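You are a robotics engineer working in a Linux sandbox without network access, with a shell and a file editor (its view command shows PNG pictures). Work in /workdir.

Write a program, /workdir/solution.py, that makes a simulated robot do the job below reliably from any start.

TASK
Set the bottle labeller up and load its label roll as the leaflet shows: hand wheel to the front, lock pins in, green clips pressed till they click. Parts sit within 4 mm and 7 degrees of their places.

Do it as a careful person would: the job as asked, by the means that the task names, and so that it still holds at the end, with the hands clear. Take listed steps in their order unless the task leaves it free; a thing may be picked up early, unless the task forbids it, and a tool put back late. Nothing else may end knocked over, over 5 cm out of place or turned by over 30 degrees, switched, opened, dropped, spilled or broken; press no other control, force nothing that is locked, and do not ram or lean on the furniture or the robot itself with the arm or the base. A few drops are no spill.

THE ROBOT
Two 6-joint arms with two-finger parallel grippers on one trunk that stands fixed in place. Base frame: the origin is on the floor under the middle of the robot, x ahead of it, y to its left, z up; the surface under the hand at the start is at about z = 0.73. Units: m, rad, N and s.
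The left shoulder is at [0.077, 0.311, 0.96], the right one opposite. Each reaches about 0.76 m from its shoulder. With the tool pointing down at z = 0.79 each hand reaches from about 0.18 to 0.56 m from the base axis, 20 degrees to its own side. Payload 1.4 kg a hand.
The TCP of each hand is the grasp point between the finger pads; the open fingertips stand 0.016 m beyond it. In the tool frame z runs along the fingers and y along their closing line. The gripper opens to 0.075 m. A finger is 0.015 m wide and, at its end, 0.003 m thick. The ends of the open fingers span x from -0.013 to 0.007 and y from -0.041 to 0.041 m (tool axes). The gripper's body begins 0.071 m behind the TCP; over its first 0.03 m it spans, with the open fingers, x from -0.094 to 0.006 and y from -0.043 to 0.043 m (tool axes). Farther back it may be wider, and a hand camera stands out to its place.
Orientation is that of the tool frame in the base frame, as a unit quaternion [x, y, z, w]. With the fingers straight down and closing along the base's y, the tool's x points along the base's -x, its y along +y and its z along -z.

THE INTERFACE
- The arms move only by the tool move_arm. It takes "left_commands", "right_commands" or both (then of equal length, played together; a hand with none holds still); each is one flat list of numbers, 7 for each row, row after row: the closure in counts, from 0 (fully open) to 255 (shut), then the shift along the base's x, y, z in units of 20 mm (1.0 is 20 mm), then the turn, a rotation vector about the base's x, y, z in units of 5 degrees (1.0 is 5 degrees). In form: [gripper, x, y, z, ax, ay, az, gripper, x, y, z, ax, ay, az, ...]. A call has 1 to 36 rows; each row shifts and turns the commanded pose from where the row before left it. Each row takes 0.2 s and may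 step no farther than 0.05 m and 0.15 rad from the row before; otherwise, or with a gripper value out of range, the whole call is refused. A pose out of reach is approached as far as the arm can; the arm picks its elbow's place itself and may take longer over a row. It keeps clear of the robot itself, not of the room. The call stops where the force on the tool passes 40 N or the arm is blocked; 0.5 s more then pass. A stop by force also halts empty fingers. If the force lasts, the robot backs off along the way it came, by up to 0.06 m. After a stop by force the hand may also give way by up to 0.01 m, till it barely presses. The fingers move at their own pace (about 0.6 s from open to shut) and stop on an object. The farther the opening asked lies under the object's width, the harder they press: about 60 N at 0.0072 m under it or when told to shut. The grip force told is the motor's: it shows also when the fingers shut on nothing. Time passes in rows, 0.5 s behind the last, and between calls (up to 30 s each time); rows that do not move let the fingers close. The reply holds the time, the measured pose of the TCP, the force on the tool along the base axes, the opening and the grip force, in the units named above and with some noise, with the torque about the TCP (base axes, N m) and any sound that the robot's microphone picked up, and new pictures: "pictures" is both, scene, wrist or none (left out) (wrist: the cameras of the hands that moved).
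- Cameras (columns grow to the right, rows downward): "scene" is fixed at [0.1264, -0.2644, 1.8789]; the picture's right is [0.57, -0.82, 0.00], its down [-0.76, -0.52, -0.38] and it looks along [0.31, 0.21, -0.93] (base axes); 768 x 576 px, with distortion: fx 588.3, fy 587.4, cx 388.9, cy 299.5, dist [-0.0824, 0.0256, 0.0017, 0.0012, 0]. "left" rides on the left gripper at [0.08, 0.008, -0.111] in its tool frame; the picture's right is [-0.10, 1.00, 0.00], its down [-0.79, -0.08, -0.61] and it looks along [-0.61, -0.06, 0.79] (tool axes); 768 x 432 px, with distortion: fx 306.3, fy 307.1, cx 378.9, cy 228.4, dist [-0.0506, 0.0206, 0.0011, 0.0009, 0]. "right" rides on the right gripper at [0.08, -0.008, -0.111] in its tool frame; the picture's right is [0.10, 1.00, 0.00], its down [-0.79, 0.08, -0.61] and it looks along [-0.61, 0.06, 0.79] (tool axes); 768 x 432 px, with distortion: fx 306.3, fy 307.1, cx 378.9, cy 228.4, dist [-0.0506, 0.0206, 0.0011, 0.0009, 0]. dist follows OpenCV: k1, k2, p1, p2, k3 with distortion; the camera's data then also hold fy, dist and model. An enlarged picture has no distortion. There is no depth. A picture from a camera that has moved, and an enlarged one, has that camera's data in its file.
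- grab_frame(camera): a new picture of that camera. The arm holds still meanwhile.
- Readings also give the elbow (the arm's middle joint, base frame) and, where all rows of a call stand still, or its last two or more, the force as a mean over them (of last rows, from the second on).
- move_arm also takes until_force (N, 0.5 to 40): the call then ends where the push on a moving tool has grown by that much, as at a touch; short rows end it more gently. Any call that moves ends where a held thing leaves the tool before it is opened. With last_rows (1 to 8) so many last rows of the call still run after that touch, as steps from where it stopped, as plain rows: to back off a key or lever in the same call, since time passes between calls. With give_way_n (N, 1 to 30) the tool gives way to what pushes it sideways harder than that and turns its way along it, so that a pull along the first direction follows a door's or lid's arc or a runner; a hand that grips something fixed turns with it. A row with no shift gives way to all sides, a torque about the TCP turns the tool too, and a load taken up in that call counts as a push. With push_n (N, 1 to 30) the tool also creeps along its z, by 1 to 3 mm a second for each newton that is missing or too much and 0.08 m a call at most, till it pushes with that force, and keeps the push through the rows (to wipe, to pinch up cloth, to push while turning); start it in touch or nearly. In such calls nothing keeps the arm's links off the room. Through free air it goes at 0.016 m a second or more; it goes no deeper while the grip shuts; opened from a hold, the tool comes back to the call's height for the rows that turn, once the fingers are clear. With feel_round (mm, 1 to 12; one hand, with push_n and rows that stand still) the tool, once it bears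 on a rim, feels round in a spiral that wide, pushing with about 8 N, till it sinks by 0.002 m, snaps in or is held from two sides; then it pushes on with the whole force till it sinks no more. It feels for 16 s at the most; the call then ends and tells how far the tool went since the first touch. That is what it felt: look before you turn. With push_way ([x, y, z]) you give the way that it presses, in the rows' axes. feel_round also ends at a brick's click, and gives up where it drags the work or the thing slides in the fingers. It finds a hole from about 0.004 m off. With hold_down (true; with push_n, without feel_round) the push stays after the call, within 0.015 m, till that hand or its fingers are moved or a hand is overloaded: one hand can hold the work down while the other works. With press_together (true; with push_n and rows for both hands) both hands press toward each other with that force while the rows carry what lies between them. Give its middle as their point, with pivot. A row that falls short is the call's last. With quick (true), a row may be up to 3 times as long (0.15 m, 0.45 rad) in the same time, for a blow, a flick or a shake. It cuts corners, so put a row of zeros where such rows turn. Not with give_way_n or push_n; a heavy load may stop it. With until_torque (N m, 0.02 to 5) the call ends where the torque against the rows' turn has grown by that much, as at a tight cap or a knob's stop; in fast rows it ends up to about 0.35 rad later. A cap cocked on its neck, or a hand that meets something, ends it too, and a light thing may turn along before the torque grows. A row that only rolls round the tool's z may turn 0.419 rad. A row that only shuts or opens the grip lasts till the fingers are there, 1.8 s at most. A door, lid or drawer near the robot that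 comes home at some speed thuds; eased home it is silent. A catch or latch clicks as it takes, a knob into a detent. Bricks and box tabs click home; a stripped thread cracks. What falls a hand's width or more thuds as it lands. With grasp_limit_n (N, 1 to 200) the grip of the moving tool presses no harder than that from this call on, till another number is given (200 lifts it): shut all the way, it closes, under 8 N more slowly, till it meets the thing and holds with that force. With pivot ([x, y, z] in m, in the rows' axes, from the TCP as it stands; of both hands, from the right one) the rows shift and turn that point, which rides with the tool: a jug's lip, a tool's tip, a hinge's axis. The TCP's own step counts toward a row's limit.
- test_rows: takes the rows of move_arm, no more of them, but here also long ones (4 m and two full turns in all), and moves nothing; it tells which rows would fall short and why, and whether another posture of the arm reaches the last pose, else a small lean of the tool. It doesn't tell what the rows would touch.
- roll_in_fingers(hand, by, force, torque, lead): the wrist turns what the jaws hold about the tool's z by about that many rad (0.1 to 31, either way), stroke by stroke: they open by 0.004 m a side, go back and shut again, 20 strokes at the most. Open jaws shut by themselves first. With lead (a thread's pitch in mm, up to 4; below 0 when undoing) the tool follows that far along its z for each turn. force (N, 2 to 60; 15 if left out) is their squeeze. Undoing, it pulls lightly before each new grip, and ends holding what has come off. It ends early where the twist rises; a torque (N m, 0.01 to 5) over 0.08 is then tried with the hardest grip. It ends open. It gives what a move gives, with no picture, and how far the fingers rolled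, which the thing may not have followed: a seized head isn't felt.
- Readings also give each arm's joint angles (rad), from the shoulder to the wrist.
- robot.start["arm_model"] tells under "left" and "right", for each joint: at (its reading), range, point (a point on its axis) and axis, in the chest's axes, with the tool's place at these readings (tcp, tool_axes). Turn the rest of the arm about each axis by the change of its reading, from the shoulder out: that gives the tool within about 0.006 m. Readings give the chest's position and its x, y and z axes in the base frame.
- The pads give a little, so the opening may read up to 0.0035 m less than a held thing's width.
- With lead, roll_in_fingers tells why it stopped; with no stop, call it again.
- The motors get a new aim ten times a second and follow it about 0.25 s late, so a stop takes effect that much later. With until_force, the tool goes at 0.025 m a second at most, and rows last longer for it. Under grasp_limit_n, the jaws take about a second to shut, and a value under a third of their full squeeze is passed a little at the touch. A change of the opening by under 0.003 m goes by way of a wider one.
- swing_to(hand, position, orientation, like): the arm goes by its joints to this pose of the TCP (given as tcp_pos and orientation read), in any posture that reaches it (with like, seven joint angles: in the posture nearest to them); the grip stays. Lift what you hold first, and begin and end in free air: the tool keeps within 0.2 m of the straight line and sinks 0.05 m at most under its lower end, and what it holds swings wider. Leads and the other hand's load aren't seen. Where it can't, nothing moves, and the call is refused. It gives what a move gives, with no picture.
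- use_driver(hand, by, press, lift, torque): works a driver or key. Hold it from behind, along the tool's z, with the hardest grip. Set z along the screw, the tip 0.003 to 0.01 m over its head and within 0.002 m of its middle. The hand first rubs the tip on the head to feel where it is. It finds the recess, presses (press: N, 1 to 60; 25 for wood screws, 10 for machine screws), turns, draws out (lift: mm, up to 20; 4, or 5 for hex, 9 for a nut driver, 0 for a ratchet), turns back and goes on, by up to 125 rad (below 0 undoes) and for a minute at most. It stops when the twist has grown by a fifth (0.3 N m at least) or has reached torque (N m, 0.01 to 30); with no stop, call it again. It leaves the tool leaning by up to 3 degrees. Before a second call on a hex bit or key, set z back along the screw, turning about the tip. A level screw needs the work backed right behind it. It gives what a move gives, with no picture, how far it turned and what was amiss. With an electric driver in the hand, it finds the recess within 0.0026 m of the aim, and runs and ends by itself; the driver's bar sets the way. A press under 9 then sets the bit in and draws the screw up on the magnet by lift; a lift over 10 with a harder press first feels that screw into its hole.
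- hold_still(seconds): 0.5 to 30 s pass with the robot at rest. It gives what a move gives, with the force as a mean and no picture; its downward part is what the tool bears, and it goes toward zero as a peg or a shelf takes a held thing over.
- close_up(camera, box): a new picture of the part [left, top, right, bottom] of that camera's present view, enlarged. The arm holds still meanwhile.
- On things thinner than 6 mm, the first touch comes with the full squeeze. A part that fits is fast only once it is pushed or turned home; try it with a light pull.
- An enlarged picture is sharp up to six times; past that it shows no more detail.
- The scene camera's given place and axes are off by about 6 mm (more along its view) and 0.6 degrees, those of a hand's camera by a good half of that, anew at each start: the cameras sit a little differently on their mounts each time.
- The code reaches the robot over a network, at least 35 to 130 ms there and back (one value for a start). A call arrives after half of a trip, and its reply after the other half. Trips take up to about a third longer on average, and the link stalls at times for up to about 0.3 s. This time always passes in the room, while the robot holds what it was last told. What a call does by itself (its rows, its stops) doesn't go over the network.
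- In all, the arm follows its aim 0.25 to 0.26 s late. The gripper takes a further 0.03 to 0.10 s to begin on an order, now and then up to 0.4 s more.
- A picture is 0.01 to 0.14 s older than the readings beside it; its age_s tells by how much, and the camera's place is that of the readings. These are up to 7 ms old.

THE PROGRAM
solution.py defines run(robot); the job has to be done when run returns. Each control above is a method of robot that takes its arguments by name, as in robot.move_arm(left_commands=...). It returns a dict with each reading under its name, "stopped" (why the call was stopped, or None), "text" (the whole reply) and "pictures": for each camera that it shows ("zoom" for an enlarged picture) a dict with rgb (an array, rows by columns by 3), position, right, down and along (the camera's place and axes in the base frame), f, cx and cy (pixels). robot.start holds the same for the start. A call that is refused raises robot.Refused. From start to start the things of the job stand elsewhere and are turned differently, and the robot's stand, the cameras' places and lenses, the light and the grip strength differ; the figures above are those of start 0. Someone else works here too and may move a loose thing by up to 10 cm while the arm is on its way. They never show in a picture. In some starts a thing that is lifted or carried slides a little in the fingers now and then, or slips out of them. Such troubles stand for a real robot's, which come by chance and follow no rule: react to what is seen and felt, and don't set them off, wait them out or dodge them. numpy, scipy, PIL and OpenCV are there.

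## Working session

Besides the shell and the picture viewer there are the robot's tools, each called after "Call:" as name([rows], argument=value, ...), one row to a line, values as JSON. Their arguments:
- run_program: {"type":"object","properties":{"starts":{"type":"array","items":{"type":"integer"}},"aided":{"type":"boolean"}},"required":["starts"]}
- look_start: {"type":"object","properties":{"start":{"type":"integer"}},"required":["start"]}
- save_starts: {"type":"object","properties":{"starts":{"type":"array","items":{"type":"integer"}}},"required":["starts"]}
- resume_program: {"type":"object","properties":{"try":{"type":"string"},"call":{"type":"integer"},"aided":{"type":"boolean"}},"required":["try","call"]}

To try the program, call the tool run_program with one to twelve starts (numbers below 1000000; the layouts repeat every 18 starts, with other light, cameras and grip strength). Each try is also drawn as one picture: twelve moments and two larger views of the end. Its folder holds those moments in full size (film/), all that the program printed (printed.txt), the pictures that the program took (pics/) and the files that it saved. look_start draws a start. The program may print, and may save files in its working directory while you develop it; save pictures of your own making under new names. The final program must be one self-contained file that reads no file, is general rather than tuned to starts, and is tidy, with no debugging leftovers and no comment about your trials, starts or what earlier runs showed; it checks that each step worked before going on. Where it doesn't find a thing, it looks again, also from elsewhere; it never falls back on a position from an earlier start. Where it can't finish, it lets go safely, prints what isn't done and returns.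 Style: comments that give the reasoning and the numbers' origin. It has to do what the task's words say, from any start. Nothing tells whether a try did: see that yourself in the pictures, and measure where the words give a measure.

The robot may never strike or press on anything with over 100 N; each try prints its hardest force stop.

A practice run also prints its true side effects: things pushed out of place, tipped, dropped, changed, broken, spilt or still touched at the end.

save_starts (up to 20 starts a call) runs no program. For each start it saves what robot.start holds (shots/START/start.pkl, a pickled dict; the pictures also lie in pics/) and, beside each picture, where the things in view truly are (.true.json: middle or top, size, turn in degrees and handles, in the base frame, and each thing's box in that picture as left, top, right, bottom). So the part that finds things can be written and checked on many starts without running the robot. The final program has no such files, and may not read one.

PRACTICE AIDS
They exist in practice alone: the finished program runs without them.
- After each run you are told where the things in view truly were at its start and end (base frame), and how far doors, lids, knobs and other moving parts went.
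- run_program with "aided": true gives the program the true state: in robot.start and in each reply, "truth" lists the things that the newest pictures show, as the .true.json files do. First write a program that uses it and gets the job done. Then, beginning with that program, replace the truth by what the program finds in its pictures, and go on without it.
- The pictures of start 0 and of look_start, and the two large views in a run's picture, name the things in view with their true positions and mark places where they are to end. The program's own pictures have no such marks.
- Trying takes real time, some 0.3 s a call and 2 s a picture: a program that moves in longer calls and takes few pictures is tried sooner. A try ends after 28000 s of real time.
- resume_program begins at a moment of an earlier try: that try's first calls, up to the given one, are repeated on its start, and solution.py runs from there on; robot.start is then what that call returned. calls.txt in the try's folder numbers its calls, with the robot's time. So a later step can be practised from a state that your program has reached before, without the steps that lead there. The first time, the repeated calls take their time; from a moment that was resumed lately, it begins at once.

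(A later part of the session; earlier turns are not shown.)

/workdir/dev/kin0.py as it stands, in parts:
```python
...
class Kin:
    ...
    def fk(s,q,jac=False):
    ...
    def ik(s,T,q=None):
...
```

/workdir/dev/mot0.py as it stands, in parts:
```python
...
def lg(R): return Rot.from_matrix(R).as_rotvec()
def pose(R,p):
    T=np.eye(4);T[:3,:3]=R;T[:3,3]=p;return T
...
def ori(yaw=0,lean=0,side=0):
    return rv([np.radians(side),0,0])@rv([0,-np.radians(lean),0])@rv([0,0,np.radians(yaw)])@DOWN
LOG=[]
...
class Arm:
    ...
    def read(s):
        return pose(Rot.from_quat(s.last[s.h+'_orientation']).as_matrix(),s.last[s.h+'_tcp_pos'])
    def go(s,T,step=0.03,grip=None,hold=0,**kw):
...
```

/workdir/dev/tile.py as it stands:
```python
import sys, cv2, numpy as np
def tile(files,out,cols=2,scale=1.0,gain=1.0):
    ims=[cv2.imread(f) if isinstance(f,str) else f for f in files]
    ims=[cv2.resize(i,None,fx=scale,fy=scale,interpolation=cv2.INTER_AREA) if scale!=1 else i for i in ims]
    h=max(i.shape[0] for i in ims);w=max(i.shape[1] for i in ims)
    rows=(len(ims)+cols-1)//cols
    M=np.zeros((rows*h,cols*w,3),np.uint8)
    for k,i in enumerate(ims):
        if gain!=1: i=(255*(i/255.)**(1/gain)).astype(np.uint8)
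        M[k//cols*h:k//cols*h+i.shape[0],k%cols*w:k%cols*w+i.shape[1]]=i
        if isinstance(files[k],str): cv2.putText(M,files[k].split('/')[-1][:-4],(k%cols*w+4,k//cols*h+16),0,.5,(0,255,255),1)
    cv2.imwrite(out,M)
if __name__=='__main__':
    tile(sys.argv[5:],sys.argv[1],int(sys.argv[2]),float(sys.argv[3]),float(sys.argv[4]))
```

View /workdir/pics/t.png

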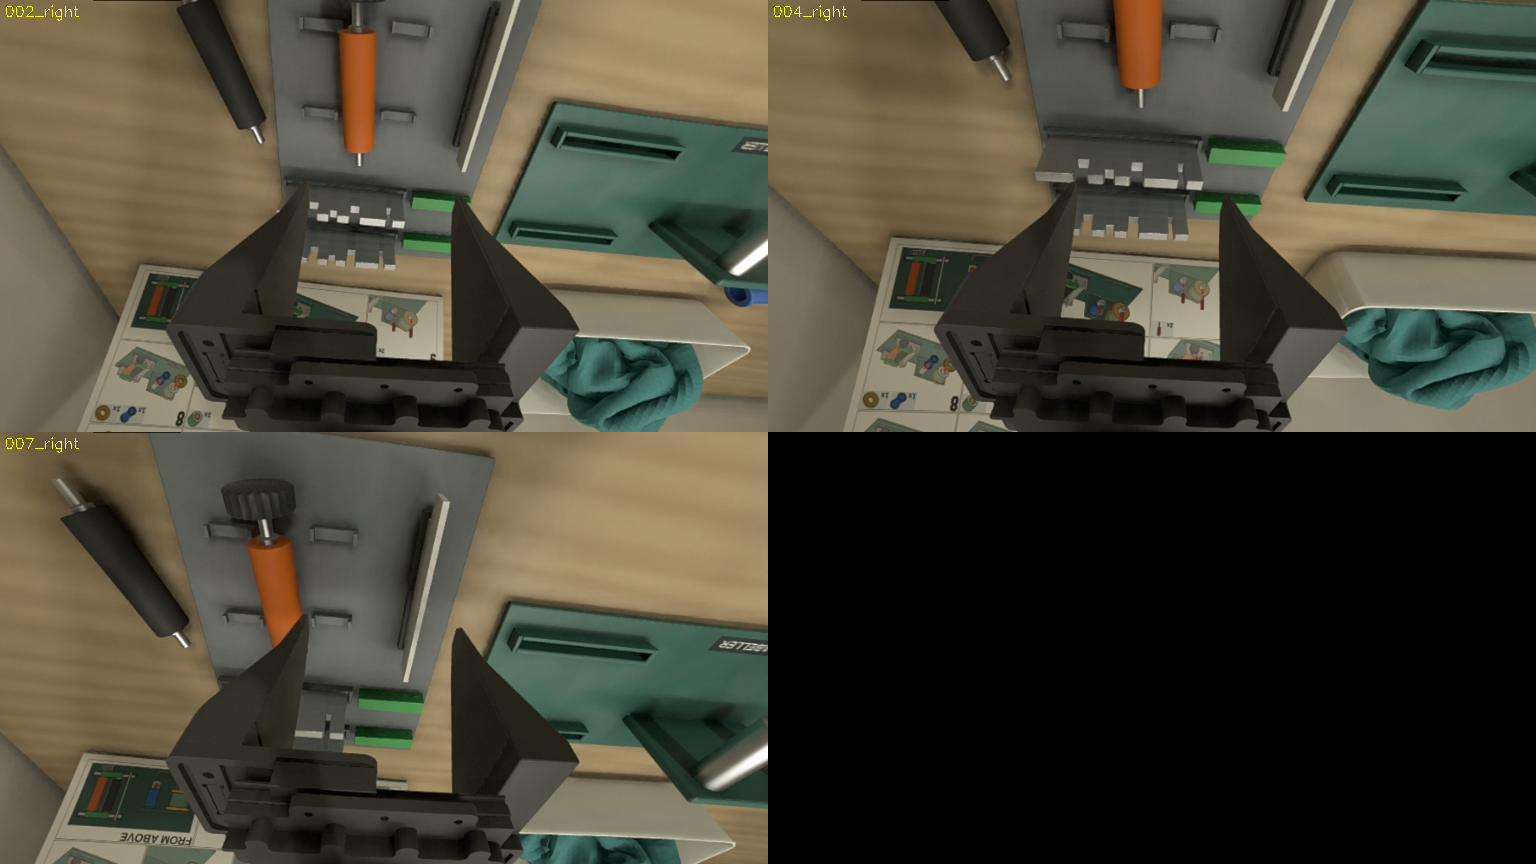

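```bash
cd /workdir/dev; cat mot0.py > ../solution.py; cat >> ../solution.py <<'EOF'
import cv2
def proj(p,X):
    d=np.asarray(X)-p['position']; x=np.array([d@p['right'],d@p['down']])/(d@p['along'])
    r2=x@x; x=x*(1+p['dist'][0]*r2+p['dist'][1]*r2*r2)
    return x*p['f']+[p['cx'],p['cy']]
def run(robot):
    p=robot.start['pictures']['scene']
    T={}
    for t in robot.start['truth']: T.setdefault(t['name'],t)
    pl=np.array(T['side plate']['centre'])
    by={-0.28:0.075,-0.33:0.025,-0.38:-0.025,-0.43:-0.075,-0.48:-0.125}
    b=np.array([0.47 if pl[0]<0.51 else 0.52, by[min(by,key=lambda k:abs(k-pl[1]))],0.75])
    G=lambda h: np.array(robot.start[h+'_tcp_pos'])+[0.03,0,0.06]
    pts={'shafts':b+[0,0.08,0.04],'sockets':b+[0,-0.09,0],'plates':pl+[0.03,0.03,0],'peel':T['white peel plate']['centre'],'orange':T['orange drive roller']['centre'],
      'black':T['black roller']['centre'],'disc':np.array(T['yellow guide disc']['centre'])+[0.04,0,0],'pin':np.array(T['red lock pin']['centre'])+[0,-0.02,0],'spool':T['blue take-up spool']['centre'],'roll':T['label roll']['centre'],'gl':G('left'),'gr':G('right')}
    out={}
    R=Arm(robot,'right');L=Arm(robot,'left')
    for k in ['gl','gr']+list(pts)[:-2]:
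        if k=='shafts':
            L.go(pose(ori(),(0.2,0.5,1.05)),pictures='none')
        u,v=proj(p,pts[k]); w=64 if k[0]!='g' else 120
        u=np.clip(u,w,768-w);v=np.clip(v,w*.75,576-w*.75)
        z=robot.close_up(camera='scene',box=[int(u-w),int(v-w*.75),int(u+w),int(v+w*.75)])['pictures']['zoom']
        out[k]=z; cv2.imwrite(k+'.png',z['rgb'][:,:,::-1])
    pickle.dump((out,robot.start),open('log.pkl','wb'))
EOF
```

```text
(no output)
```

Call:
run_program(starts=[9,14,13,7], aided=true)

```text
start 9: the program ran to its end; ended at 5 s after 13 calls; force stops 0; side effects: none; picture: runs/004_start9/film.png
truly, at the start (base frame, m): yellow guide disc middle [0.385, 0.407, 0.772], turned -98.0 degrees; yellow guide disc middle [0.465, 0.395, 0.772], turned -98.0 degrees; label roll middle [0.437, 0.276, 0.766], turned 74.0 degrees; blue take-up spool middle [0.65, 0.424, 0.754], turned 95.0 degrees; red lock pin middle [0.577, 0.404, 0.77], turned -98.0 degrees; red lock pin middle [0.569, 0.349, 0.77], turned -98.0 degrees; side plate middle [0.549, -0.33, 0.765], turned -89.0 degrees; side plate middle [0.607, -0.329, 0.765], turned -89.0 degrees; orange drive roller middle [0.488, -0.449, 0.75], turned 165.0 degrees; black roller middle [0.375, -0.113, 0.744], turned 92.0 degrees; white peel plate middle [0.427, -0.225, 0.756], turned -89.0 degrees; green axle clip middle [0.548, -0.227, 0.745], turned -89.0 degrees; green axle clip middle [0.591, -0.197, 0.745], turned -77.0 degrees; labeller base middle [0.52, 0.025, 0.782], turned -90.0 degrees; reel board middle [0.482, 0.342, 0.748], turned -98.0 degrees; roller board middle [0.489, -0.296, 0.74], turned -89.0 degrees
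truly, at the end (base frame, m): yellow guide disc middle [0.385, 0.407, 0.772], turned -98.0 degrees; yellow guide disc middle [0.465, 0.395, 0.772], turned -98.0 degrees; label roll middle [0.437, 0.276, 0.766], turned 74.0 degrees; blue take-up spool middle [0.65, 0.424, 0.754], turned 95.0 degrees; red lock pin middle [0.577, 0.404, 0.77], turned -98.0 degrees; red lock pin middle [0.569, 0.349, 0.77], turned -98.0 degrees; side plate middle [0.549, -0.33, 0.765], turned -89.0 degrees; side plate middle [0.607, -0.329, 0.765], turned -89.0 degrees; orange drive roller middle [0.488, -0.449, 0.75], turned 165.0 degrees; black roller middle [0.375, -0.113, 0.744], turned 92.0 degrees; white peel plate middle [0.427, -0.225, 0.756], turned -89.0 degrees; green axle clip middle [0.548, -0.227, 0.745], turned -89.0 degrees; green axle clip middle [0.591, -0.197, 0.745], turned -77.0 degrees; roller board middle [0.489, -0.296, 0.74], turned -89.0 degrees; pink cleaning cloth middle [0.43, 0.623, 0.755]; reel board middle [0.482, 0.342, 0.748], turned -98.0 degrees
left t 3.4 err mm [ 18.4 -41.5 -18. ] deg [ 0.57 -0.46  0.8 ] F [-4.2, -3.8, -4.4] None

start 14: the program ran to its end; ended at 3 s after 13 calls; force stops 0; side effects: none; picture: runs/004_start14/film.png
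truly, at the start (base frame, m): yellow guide disc middle [0.352, 0.443, 0.772], turned -88.0 degrees; yellow guide disc middle [0.432, 0.445, 0.772], turned -88.0 degrees; label roll middle [0.428, 0.364, 0.766], turned -28.0 degrees; blue take-up spool middle [0.309, 0.193, 0.75], turned 71.0 degrees; red lock pin middle [0.541, 0.474, 0.77], turned -88.0 degrees; red lock pin middle [0.543, 0.419, 0.77], turned -88.0 degrees; side plate middle [0.498, -0.281, 0.765], turned -90.0 degrees; side plate middle [0.556, -0.282, 0.765], turned -90.0 degrees; orange drive roller middle [0.378, -0.37, 0.751], turned -18.0 degrees; black roller middle [0.378, -0.238, 0.76], turned -90.0 degrees; white peel plate middle [0.378, -0.174, 0.756], turned -90.0 degrees; green axle clip middle [0.498, -0.178, 0.745], turned -90.0 degrees; green axle clip middle [0.556, -0.179, 0.745], turned -90.0 degrees; reel board middle [0.459, 0.396, 0.748], turned -88.0 degrees; pink cleaning cloth middle [0.38, 0.673, 0.755]; washing tray middle [0.47, 0.67, 0.742], turned -90.0 degrees
truly, at the end (base frame, m): yellow guide disc middle [0.352, 0.443, 0.772], turned -88.0 degrees; yellow guide disc middle [0.432, 0.445, 0.772], turned -88.0 degrees; label roll middle [0.428, 0.364, 0.766], turned -28.0 degrees; blue take-up spool middle [0.309, 0.193, 0.75], turned 71.0 degrees; red lock pin middle [0.541, 0.474, 0.77], turned -88.0 degrees; red lock pin middle [0.543, 0.419, 0.77], turned -88.0 degrees; side plate middle [0.498, -0.281, 0.765], turned -90.0 degrees; side plate middle [0.556, -0.282, 0.765], turned -90.0 degrees; orange drive roller middle [0.378, -0.37, 0.751], turned -18.0 degrees; black roller middle [0.378, -0.238, 0.76], turned -90.0 degrees; white peel plate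 middle [0.378, -0.174, 0.756], turned -90.0 degrees; green axle clip middle [0.498, -0.178, 0.745], turned -90.0 degrees; green axle clip middle [0.556, -0.179, 0.745], turned -90.0 degrees; pink cleaning cloth middle [0.38, 0.673, 0.755]; roller board middle [0.438, -0.246, 0.74], turned -90.0 degrees; reel board middle [0.459, 0.396, 0.748], turned -88.0 degrees
left t 1.8 err mm [ 13.9  -5.9 -26.1] deg [-0.69  0.92  1.26] F [1.6, 0.0, -2.6] None

start 13: the program ran to its end; ended at 3 s after 13 calls; force stops 0; side effects: none; picture: runs/004_start13/film.png
truly, at the start (base frame, m): yellow guide disc middle [0.387, 0.252, 0.772], turned -89.0 degrees; yellow guide disc middle [0.467, 0.253, 0.772], turned -89.0 degrees; label roll middle [0.409, 0.147, 0.766], turned -89.0 degrees; blue take-up spool middle [0.481, 0.156, 0.758], turned -61.0 degrees; red lock pin middle [0.577, 0.28, 0.77], turned -89.0 degrees; red lock pin middle [0.578, 0.225, 0.77], turned -89.0 degrees; side plate middle [0.536, -0.482, 0.765], turned -88.0 degrees; side plate middle [0.594, -0.48, 0.765], turned -88.0 degrees; orange drive roller middle [0.443, -0.56, 0.752], turned 30.0 degrees; black roller middle [0.363, -0.296, 0.744], turned 176.0 degrees; white peel plate middle [0.413, -0.378, 0.756], turned -88.0 degrees; green axle clip middle [0.533, -0.379, 0.745], turned -88.0 degrees; green axle clip middle [0.591, -0.377, 0.745], turned -88.0 degrees; pink cleaning cloth middle [0.43, 0.473, 0.755]; washing tray middle [0.52, 0.47, 0.742], turned -90.0 degrees; reel board middle [0.493, 0.203, 0.748], turned -89.0 degrees
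truly, at the end (base frame, m): yellow guide disc middle [0.387, 0.252, 0.772], turned -89.0 degrees; yellow guide disc middle [0.467, 0.253, 0.772], turned -89.0 degrees; label roll middle [0.409, 0.147, 0.766], turned -89.0 degrees; blue take-up spool middle [0.481, 0.156, 0.758], turned -61.0 degrees; red lock pin middle [0.577, 0.28, 0.77], turned -89.0 degrees; red lock pin middle [0.578, 0.225, 0.77], turned -89.0 degrees; side plate middle [0.536, -0.482, 0.765], turned -88.0 degrees; side plate middle [0.594, -0.48, 0.765], turned -88.0 degrees; orange drive roller middle [0.443, -0.56, 0.752], turned 30.0 degrees; black roller middle [0.363, -0.296, 0.744], turned 176.0 degrees; white peel plate middle [0.413, -0.378, 0.756], turned -88.0 degrees; green axle clip middle [0.533, -0.379, 0.745], turned -88.0 degrees; green axle clip middle [0.591, -0.377, 0.745], turned -88.0 degrees; pink cleaning cloth middle [0.43, 0.473, 0.755]; roller board middle [0.475, -0.449, 0.74], turned -88.0 degrees; washing tray middle [0.52, 0.47, 0.742], turned -90.0 degrees
left t 2.0 err mm [ 18.5 -13.9 -26.5] deg [-0.34  1.72  0.57] F [0.5, -1.5, -3.8] None

start 7: the program ran to its end; ended at 5 s after 13 calls; force stops 0; side effects: none; picture: runs/004_start7/film.png
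truly, at the start (base frame, m): yellow guide disc middle [0.382, 0.361, 0.772], turned -94.0 degrees; yellow guide disc middle [0.462, 0.356, 0.772], turned -94.0 degrees; label roll middle [0.395, 0.255, 0.766], turned -94.0 degrees; blue take-up spool middle [0.515, 0.329, 0.758], turned -166.0 degrees; red lock pin middle [0.573, 0.374, 0.77], turned -94.0 degrees; red lock pin middle [0.57, 0.319, 0.77], turned -94.0 degrees; side plate middle [0.55, -0.38, 0.765], turned -90.0 degrees; side plate middle [0.608, -0.38, 0.765], turned -90.0 degrees; orange drive roller middle [0.41, -0.479, 0.751], turned -25.0 degrees; black roller middle [0.344, -0.177, 0.744], turned -33.0 degrees; white peel plate middle [0.43, -0.273, 0.756], turned -90.0 degrees; green axle clip middle [0.55, -0.277, 0.745], turned -90.0 degrees; green axle clip middle [0.608, -0.277, 0.745], turned -90.0 degrees; labeller base middle [0.52, -0.025, 0.782], turned -90.0 degrees; reel board middle [0.484, 0.305, 0.748], turned -94.0 degrees; roller board middle [0.49, -0.345, 0.74], turned -90.0 degrees
truly, at the end (base frame, m): yellow guide disc middle [0.382, 0.361, 0.772], turned -94.0 degrees; yellow guide disc middle [0.462, 0.356, 0.772], turned -94.0 degrees; label roll middle [0.395, 0.255, 0.766], turned -94.0 degrees; blue take-up spool middle [0.515, 0.329, 0.758], turned -166.0 degrees; red lock pin middle [0.573, 0.374, 0.77], turned -94.0 degrees; side plate middle [0.55, -0.38, 0.765], turned -90.0 degrees; side plate middle [0.608, -0.38, 0.765], turned -90.0 degrees; orange drive roller middle [0.41, -0.479, 0.751], turned -25.0 degrees; black roller middle [0.344, -0.177, 0.744], turned -33.0 degrees; white peel plate middle [0.43, -0.273, 0.756], turned -90.0 degrees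; green axle clip middle [0.55, -0.277, 0.745], turned -90.0 degrees; green axle clip middle [0.608, -0.277, 0.745], turned -90.0 degrees; roller board middle [0.49, -0.345, 0.74], turned -90.0 degrees; pink cleaning cloth middle [0.43, 0.573, 0.755]; reel board middle [0.484, 0.305, 0.748], turned -94.0 degrees; washing tray middle [0.52, 0.57, 0.742], turned -90.0 degrees
left t 3.3 err mm [ 18.9 -63.3 -18.8] deg [ 1.26 -0.46  0.92] F [-2.5, -3.1, -4.5] None
```

```bash
cd /workdir; P=runs/004_start9; python3 dev/tile.py pics/t.png 2 1 1.25 $P/gl.png $P/gr.png $P/shafts.png $P/sockets.png $P/plates.png $P/peel.png;  python3 dev/tile.py pics/t2.png 2 1 1.25 $P/orange.png $P/disc.png $P/pin.png $P/spool.png $P/roll.png runs/004_start14/plates.png
```

```text
(no output)
```

View /workdir/pics/t.png

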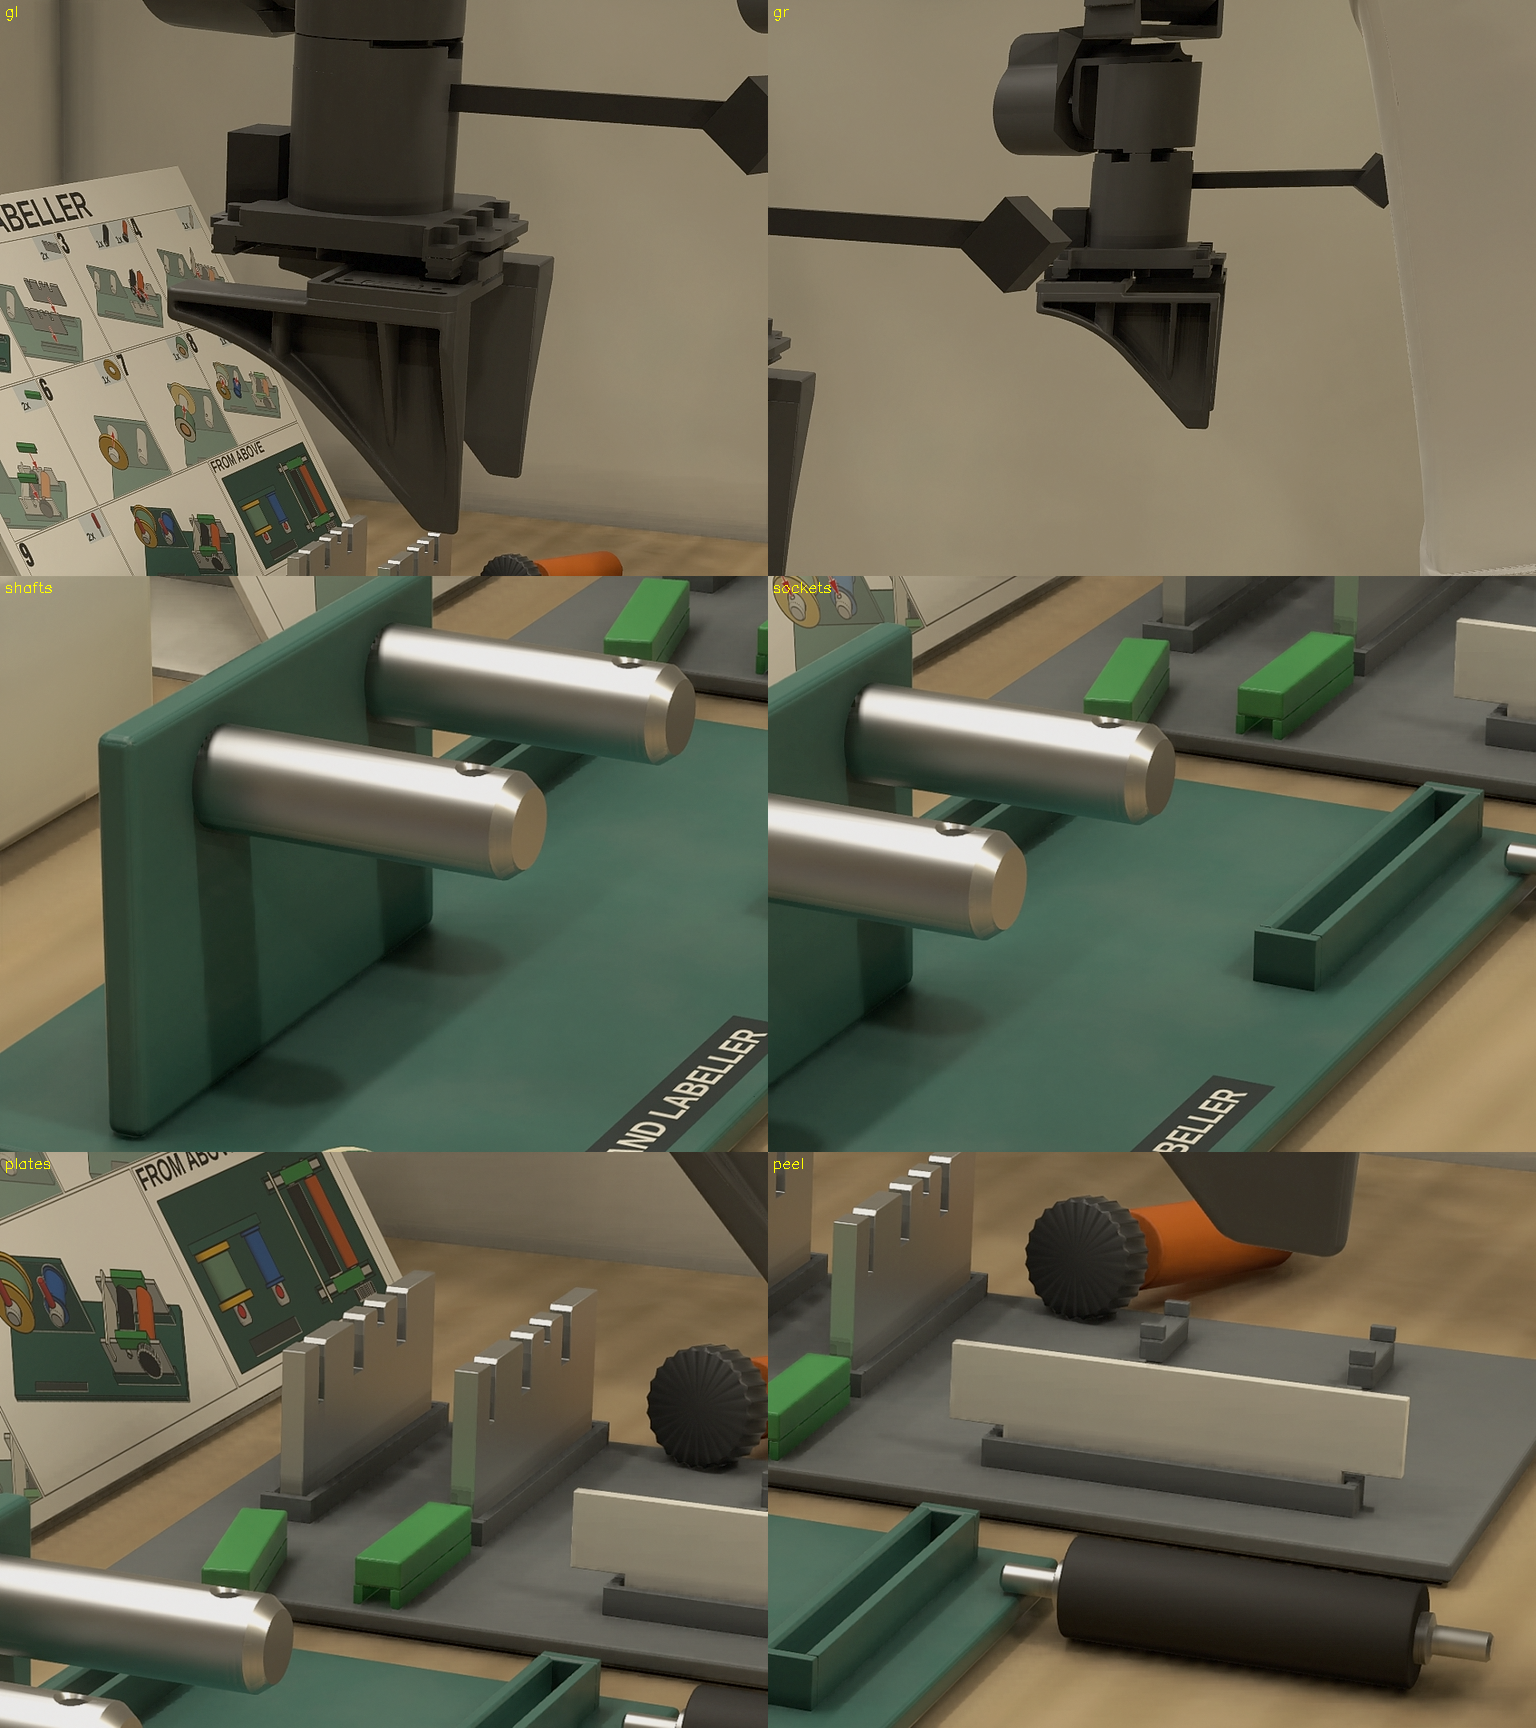

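View /workdir/pics/t2.png

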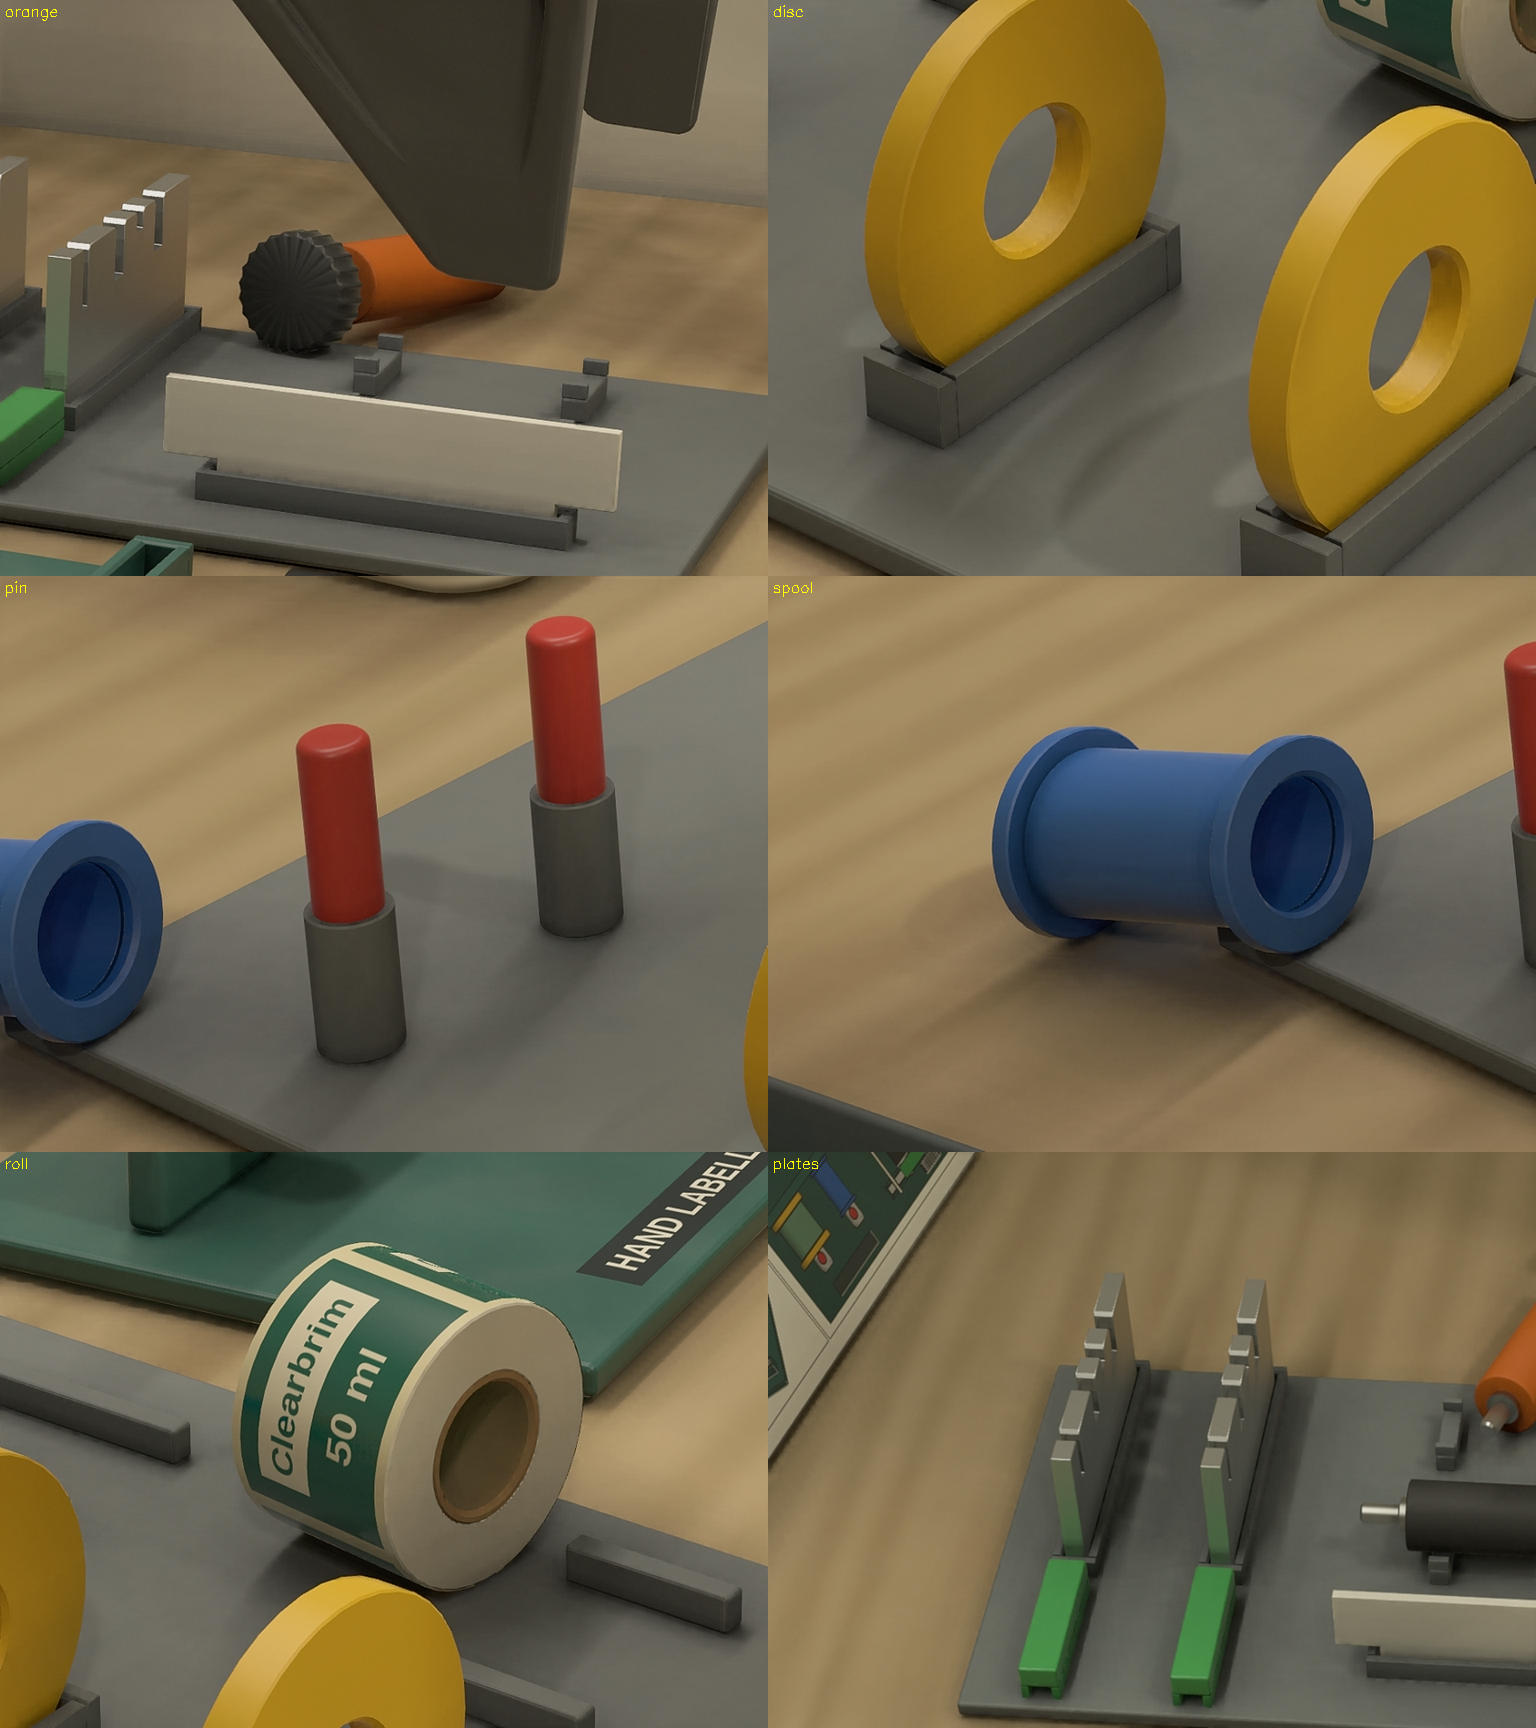

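```bash
cd /workdir/dev
cat mot0.py > ../solution.py; sed -n '/^class Kin/,/^if __name__/p' kin0.py | head -n -1 >> ../solution.py; cat >> ../solution.py <<'EOF'
import io,contextlib
def run(robot):
    R=Arm(robot,'right'); k=Kin(robot.start['arm_model']['right'])
    Q=lambda r: np.array(r['right_joint angles'])[[0,1,3,4,5,6]]
    out=[]
    with contextlib.redirect_stdout(io.StringIO()):
        T=pose(ori(0,25),(0.52,-0.08,0.87)); R.go(T,pictures='none')
        q0,e=k.ik(T)
        out.append((-1,q0,Q(R.last),R.read(),R.last['t']))
        for j in range(6):
            q=q0.copy()
            for d in [.05]+[.004]*4+[0]*2+[-.008]*12+[0.03,0.004,0.004,0.004]:
                q[j]+=d
                R.go(k.fk(q),pictures='none')
                out.append((j,q.copy(),Q(R.last),R.read(),R.last['t']))
    pickle.dump((out,LOG,robot.start),open('log.pkl','wb'))
EOF
```

```text
(no output)
```

Call:
run_program(starts=[5])

```text
start 5: the program ran to its end; ended at 111 s after 139 calls; force stops 0; side effects: none; picture: runs/005_start5/film.png
truly, at the start (base frame, m): yellow guide disc middle [0.401, 0.285, 0.772], turned -95.0 degrees; yellow guide disc middle [0.481, 0.278, 0.772], turned -95.0 degrees; label roll middle [0.413, 0.178, 0.766], turned -95.0 degrees; blue take-up spool middle [0.613, 0.185, 0.758], turned 150.0 degrees; red lock pin middle [0.592, 0.295, 0.77], turned -95.0 degrees; red lock pin middle [0.588, 0.24, 0.77], turned -95.0 degrees; side plate middle [0.55, -0.48, 0.765], turned -90.0 degrees; side plate middle [0.608, -0.48, 0.765], turned -90.0 degrees; orange drive roller middle [0.382, -0.59, 0.75], turned -169.0 degrees; black roller middle [0.386, -0.229, 0.744], turned 18.0 degrees; white peel plate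 middle [0.43, -0.373, 0.756], turned -90.0 degrees; green axle clip middle [0.554, -0.354, 0.745], turned -107.0 degrees; green axle clip middle [0.608, -0.377, 0.745], turned -90.0 degrees; pink cleaning cloth middle [0.43, 0.473, 0.755]; washing tray middle [0.52, 0.47, 0.742], turned -90.0 degrees; reel board middle [0.502, 0.227, 0.748], turned -95.0 degrees
truly, at the end (base frame, m): yellow guide disc middle [0.401, 0.285, 0.772], turned -95.0 degrees; yellow guide disc middle [0.481, 0.278, 0.772], turned -95.0 degrees; label roll middle [0.413, 0.178, 0.766], turned -95.0 degrees; blue take-up spool middle [0.613, 0.185, 0.758], turned 150.0 degrees; red lock pin middle [0.592, 0.295, 0.77], turned -95.0 degrees; red lock pin middle [0.588, 0.24, 0.77], turned -95.0 degrees; side plate middle [0.55, -0.48, 0.765], turned -90.0 degrees; side plate middle [0.608, -0.48, 0.765], turned -90.0 degrees; orange drive roller middle [0.382, -0.59, 0.75], turned -169.0 degrees; black roller middle [0.386, -0.229, 0.744], turned 18.0 degrees; white peel plate middle [0.43, -0.373, 0.756], turned -90.0 degrees; green axle clip middle [0.554, -0.354, 0.745], turned -107.0 degrees; green axle clip middle [0.608, -0.377, 0.745], turned -90.0 degrees; labeller base middle [0.52, -0.125, 0.782], turned -90.0 degrees; pink cleaning cloth middle [0.43, 0.473, 0.755]; teal t-shirt middle [0.797, -0.047, 0.778]
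```

```bash
cd /workdir/dev; python3 - <<'EOF'
import pickle,numpy as np
from kin0 import *
np.set_printoptions(precision=1,suppress=True,linewidth=200)
out,LOG,st=pickle.load(open('../runs/005_start5/log.pkl','rb'))
k=Kin(st['arm_model']['right'])
q0=out[0][1]; print(np.round(q0,3))
for j in range(6):
    rows=[o for o in out if o[0]==j]
    print('joint',j)
    print(' cmd ',np.array([(o[1]-q0)[j]*1e3 for o in rows]))
    Qs=np.array([k.ik(o[3],o[2])[0] for o in rows])
    print(' read',np.array([(o[2]-q0)[j]*1e3 for o in rows]))
    print(' ik  ',(Qs-q0)[:,j]*1e3)
    print(' others first/last',(Qs[0]-rows[0][1])*1e3,(Qs[-1]-rows[-1][1])*1e3)
EOF
```

```text
[0.5 0.8 1.2 0.8 1.8 0.4]
joint 0
 cmd  [ 50.  54.  58.  62.  66.  66.  66.  58.  50.  42.  34.  26.  18.  10.   2.  -6. -14. -22. -30.  -0.   4.   8.  12.]
 read [ 48.8  51.8  51.8  51.8  57.8  57.8  57.8  57.8  51.8  50.8  41.8  32.8  25.8  16.8   8.8   1.8  -9.2 -16.2 -23.2  -9.2  -5.2  -0.2   2.8]
 ik   [ 48.4  51.9  52.   52.8  57.   57.4  57.4  57.   51.5  50.5  41.3  33.9  26.2  18.    9.1   1.4  -8.7 -16.2 -23.6  -9.6  -6.6   0.1   3.3]
 others first/last [ -1.6 -26.1  17.7 -17.6 -12.4 -15.2] [ -8.7 -22.1  11.7 -11.7 -10.6  -9. ]
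joint 1
 cmd  [ 50.  54.  58.  62.  66.  66.  66.  58.  50.  42.  34.  26.  18.  10.   2.  -6. -14. -22. -30.   0.   4.   8.  12.]
 read [28.4 30.4 30.4 30.4 30.4 30.4 30.4 30.4 30.4 30.4 30.4 30.4 28.4 28.4 28.4 28.4 27.4 16.4 13.4 13.4 13.4 13.4 14.4]
 ik   [26.7 31.9 32.2 31.4 31.8 31.9 32.8 32.4 31.5 30.9 28.9 29.  27.7 27.6 27.6 26.1 27.4 15.1 14.6 14.9 15.  13.4 13.9]
 others first/last [  1.5 -23.3  12.8 -11.9 -11.3  -9.9] [ -0.8   1.9   7.5  -8.5  -9.  -10.1]
joint 2
 cmd  [ 50.  54.  58.  62.  66.  66.  66.  58.  50.  42.  34.  26.  18.  10.   2.  -6. -14. -22. -30.   0.   4.   8.  12.]
 read [53.2 56.2 56.2 58.2 58.2 58.2 58.2 58.2 58.2 58.2 51.2 41.2 41.2 34.2 18.2 18.2  1.2 -4.8 -4.8 -4.8 -4.8 -2.8  1.2]
 ik   [55.7 54.9 60.1 60.3 57.6 58.3 58.6 58.  56.9 56.  53.9 39.3 40.8 34.4 19.1 17.   4.3 -2.2 -4.5 -3.3 -1.9 -2.   3.2]
 others first/last [-0.2 12.4  5.7 -9.4 -8.8 -9. ] [ 0.6 10.8 -8.8 -9.9 -8.2 -7.6]
joint 3
 cmd  [ 50.  54.  58.  62.  66.  66.  66.  58.  50.  42.  34.  26.  18.  10.   2.  -6. -14. -22. -30.   0.   4.   8.  12.]
 read [16.3 29.3 30.3 41.3 46.3 46.3 46.3 48.3 48.3 48.3 46.3 46.3 39.3 32.3 25.3 20.3 15.3 -7.7 -7.7 -7.7 -7.7 -7.7 -7.7]
 ik   [ 13.4  27.6  30.5  37.1  47.   47.   47.   46.   46.4  46.1  46.9  47.5  36.6  35.4  22.2  16.8  12.9  -5.8 -11.3 -11.8 -12.   -8.5  -8.5]
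 others first/last [ -0.1   9.3   3.9 -36.6  -8.9 -10.1] [  0.    9.    2.4 -20.5 -10.6  -9.9]
joint 4
 cmd  [ 50.  54.  58.  62.  66.  66.  66.  58.  50.  42.  34.  26.  18.  10.   2.  -6. -14. -22. -30.   0.   4.   8.  12.]
 read [31.5 33.5 38.5 40.5 43.5 45.5 45.5 43.5 43.5 43.5 43.5 41.5 34.5 29.5 22.5 17.5  7.5  0.5 -8.5 -5.5 -5.5 -5.5 -5.5]
 ik   [31.3 35.1 36.4 39.1 44.2 44.2 44.2 44.1 44.1 42.4 42.9 40.4 35.  28.4 24.4 15.5  7.   2.3 -8.9 -6.4 -6.6 -4.3 -4.3]
 others first/last [  1.7   8.2   2.5  -8.8 -18.7  -8.5] [  0.9   7.6   1.8  -8.  -16.3  -6.3]
joint 5
 cmd  [ 50.  54.  58.  62.  66.  66.  66.  58.  50.  42.  34.  26.  18.  10.   2.  -6. -14. -22. -30.  -0.   4.   8.  12.]
 read [ 29.5  36.5  41.5  43.5  54.5  55.5  55.5  55.5  54.5  54.5  48.5  40.5  33.5  26.5  17.5   8.5   3.5  -5.5 -13.5 -12.5 -10.5  -8.5  -8.5]
 ik   [ 30.1  37.8  41.8  44.1  55.6  55.7  55.6  55.1  54.5  53.7  48.8  41.3  34.7  25.7  17.7   7.7   2.4  -5.1 -12.2 -11.6  -9.5  -7.4  -7.4]
 others first/last [  2.6   7.2   2.1  -7.9  -4.1 -19.9] [ -0.7   5.2   7.6  -9.8  -5.7 -19.4]
```

```bash
cd /workdir/dev; cat mot0.py > ../solution.py; sed -n '/^class Kin/,/^if __name__/p' kin0.py | head -n -1 >> ../solution.py; cat >> ../solution.py <<'EOF'
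import io,contextlib
def path(A,Ts):
    rows=[]
    for T in Ts:
        d=T[:3,3]-A.cmd[:3,3]; w=lg(T[:3,:3]@A.cmd[:3,:3].T)
        rows+=[A.grip,*(d/0.02),*(np.degrees(w)/5)]; A.cmd=T.copy()
    A.last=A.r.move_arm(**{A.h+'_commands':[float(x) for x in rows]},pictures='none')
def run(robot):
    R=Arm(robot,'right'); k=Kin(robot.start['arm_model']['right'])
    Q=lambda r: np.array(r['right_joint angles'])[[0,1,3,4,5,6]]
    out=[]; rng=np.random.default_rng(0); t0=time.time()
    with contextlib.redirect_stdout(io.StringIO()):
        T=pose(ori(0,25),(0.52,-0.08,0.87)); R.go(T,pictures='none')
        q0,e=k.ik(T)
        D=np.array([8,28,14,25,18,15])*1e-3
        for name in ['down20','down10','down20slow','dither','dither2','jback','jbackfast']:
            for i in range(10):
                Tg=T.copy(); Tg[:3,3]+=rng.uniform(-.003,.003,3); q,_=k.ik(Tg,q0)
                up=lambda h: pose(Tg[:3,:3],Tg[:3,3]+[0,0,h])
                if name=='down20': Ts=[up(.025),up(.05),up(.05)]+[up(h) for h in (.04,.03,.02,.01,0)]
                if name=='down10': Ts=[up(.02),up(.04),up(.04)]+[up(h) for h in (.02,0)]
                if name=='down20slow': Ts=[up(.025),up(.05),up(.05)]+[up(h) for h in np.linspace(.045,0,12)]
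                if name=='dither': Ts=[k.fk(q+D*a*(-1)**n) for n,a in enumerate(np.linspace(1.9,0.5,12))]+[Tg]
                if name=='dither2': Ts=[k.fk(q+D*a*(-1)**n) for n,a in enumerate(np.linspace(1.9,0.5,24))]+[Tg]
                if name=='jback': Ts=[k.fk(q-D*a) for a in (1.5,3,3,2.5,2,1.5,1,.5,0)]
                if name=='jbackfast': Ts=[k.fk(q-D*a) for a in (1.5,3,3,1.5,0)]
                try: path(R,Ts)
                except robot.Refused as e: out.append((name,str(e))); break
                out.append((name,q.copy(),Q(R.last),R.read(),Tg,R.last['t']))
    print(time.time()-t0)
    pickle.dump((out,LOG,robot.start),open('log.pkl','wb'))
EOF
```

```text
(no output)
```

Call:
run_program(starts=[5], aided=true)

```text
start 5: the program ran to its end; ended at 118 s after 53 calls; force stops 0; side effects: none; picture: runs/006_start5/film.png
truly, at the start (base frame, m): yellow guide disc middle [0.401, 0.285, 0.772], turned -95.0 degrees; yellow guide disc middle [0.481, 0.278, 0.772], turned -95.0 degrees; label roll middle [0.413, 0.178, 0.766], turned -95.0 degrees; blue take-up spool middle [0.613, 0.185, 0.758], turned 150.0 degrees; red lock pin middle [0.592, 0.295, 0.77], turned -95.0 degrees; red lock pin middle [0.588, 0.24, 0.77], turned -95.0 degrees; side plate middle [0.55, -0.48, 0.765], turned -90.0 degrees; side plate middle [0.608, -0.48, 0.765], turned -90.0 degrees; orange drive roller middle [0.382, -0.59, 0.75], turned -169.0 degrees; black roller middle [0.386, -0.229, 0.744], turned 18.0 degrees; white peel plate middle [0.43, -0.373, 0.756], turned -90.0 degrees; green axle clip middle [0.554, -0.354, 0.745], turned -107.0 degrees; green axle clip middle [0.608, -0.377, 0.745], turned -90.0 degrees; pink cleaning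 cloth middle [0.43, 0.473, 0.755]; washing tray middle [0.52, 0.47, 0.742], turned -90.0 degrees; reel board middle [0.502, 0.227, 0.748], turned -95.0 degrees
truly, at the end (base frame, m): yellow guide disc middle [0.401, 0.285, 0.772], turned -95.0 degrees; yellow guide disc middle [0.481, 0.278, 0.772], turned -95.0 degrees; label roll middle [0.413, 0.178, 0.766], turned -95.0 degrees; blue take-up spool middle [0.613, 0.185, 0.758], turned 150.0 degrees; red lock pin middle [0.592, 0.295, 0.77], turned -95.0 degrees; red lock pin middle [0.588, 0.24, 0.77], turned -95.0 degrees; side plate middle [0.55, -0.48, 0.765], turned -90.0 degrees; side plate middle [0.608, -0.48, 0.765], turned -90.0 degrees; orange drive roller middle [0.382, -0.59, 0.75], turned -169.0 degrees; black roller middle [0.386, -0.229, 0.744], turned 18.0 degrees; white peel plate middle [0.43, -0.373, 0.756], turned -90.0 degrees; green axle clip middle [0.554, -0.354, 0.745], turned -107.0 degrees; green axle clip middle [0.608, -0.377, 0.745], turned -90.0 degrees; labeller base middle [0.52, -0.125, 0.782], turned -90.0 degrees; pink cleaning cloth middle [0.43, 0.473, 0.755]; teal t-shirt middle [0.797, -0.047, 0.778]
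55.42702507972717
```

```bash
cd /workdir/dev; python3 - <<'EOF'
import pickle,numpy as np,glob
from kin0 import *
np.set_printoptions(precision=1,suppress=True,linewidth=200)
out,LOG,st=pickle.load(open(sorted(glob.glob('../runs/*/log.pkl'))[-1],'rb'))
for name in dict.fromkeys(o[0] for o in out):
    rows=[o for o in out if o[0]==name]
    if len(rows[-1])==2: print(rows[-1]); continue
    E=np.array([(o[2]-o[1])*1e3 for o in rows])[1:]; P=np.array([(o[3]-o[4])[:3,3]*1e3 for o in rows])[1:]
    print(name,'joint mean',E.mean(0),'sd',E.std(0),'pos mean',P.mean(0),'sd',P.std(0))
EOF
```

```text
down20 joint mean [ -0.7 -18.2 -12.   30.9 -15.   -9. ] sd [2.2 8.2 5.1 2.3 1.9 3.3] pos mean [-3.2  0.5 10.9] sd [1.4 1.  5. ]
down10 joint mean [  0.1 -15.1  -9.9  35.  -13.6  -7.8] sd [2.2 5.  4.9 2.8 1.6 3. ] pos mean [-5.  -0.3  8.1] sd [0.8 1.  2.2]
down20slow joint mean [  0.2 -14.6 -12.6  23.3 -13.   -7.4] sd [2.6 4.8 2.5 1.2 1.5 3.9] pos mean [-1.8  1.3  9.3] sd [0.6 0.9 2. ]
('dither', 'row 2 steps farther than a row can; nothing moved')
('dither2', 'row 2 steps farther than a row can; nothing moved')
jback joint mean [-17.  -39.5  12.3 -39.3 -22.4 -26.1] sd [1.2 3.7 5.2 3.1 2.  1.6] pos mean [10.4 -1.7 17.7] sd [0.4 0.8 1. ]
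jbackfast joint mean [-17.2 -39.2  11.1 -41.6 -23.8 -27.9] sd [ 1.3  6.9 11.3  4.3  2.2  2.6] pos mean [10.9 -1.3 18.2] sd [1.7 1.  2.6]
```

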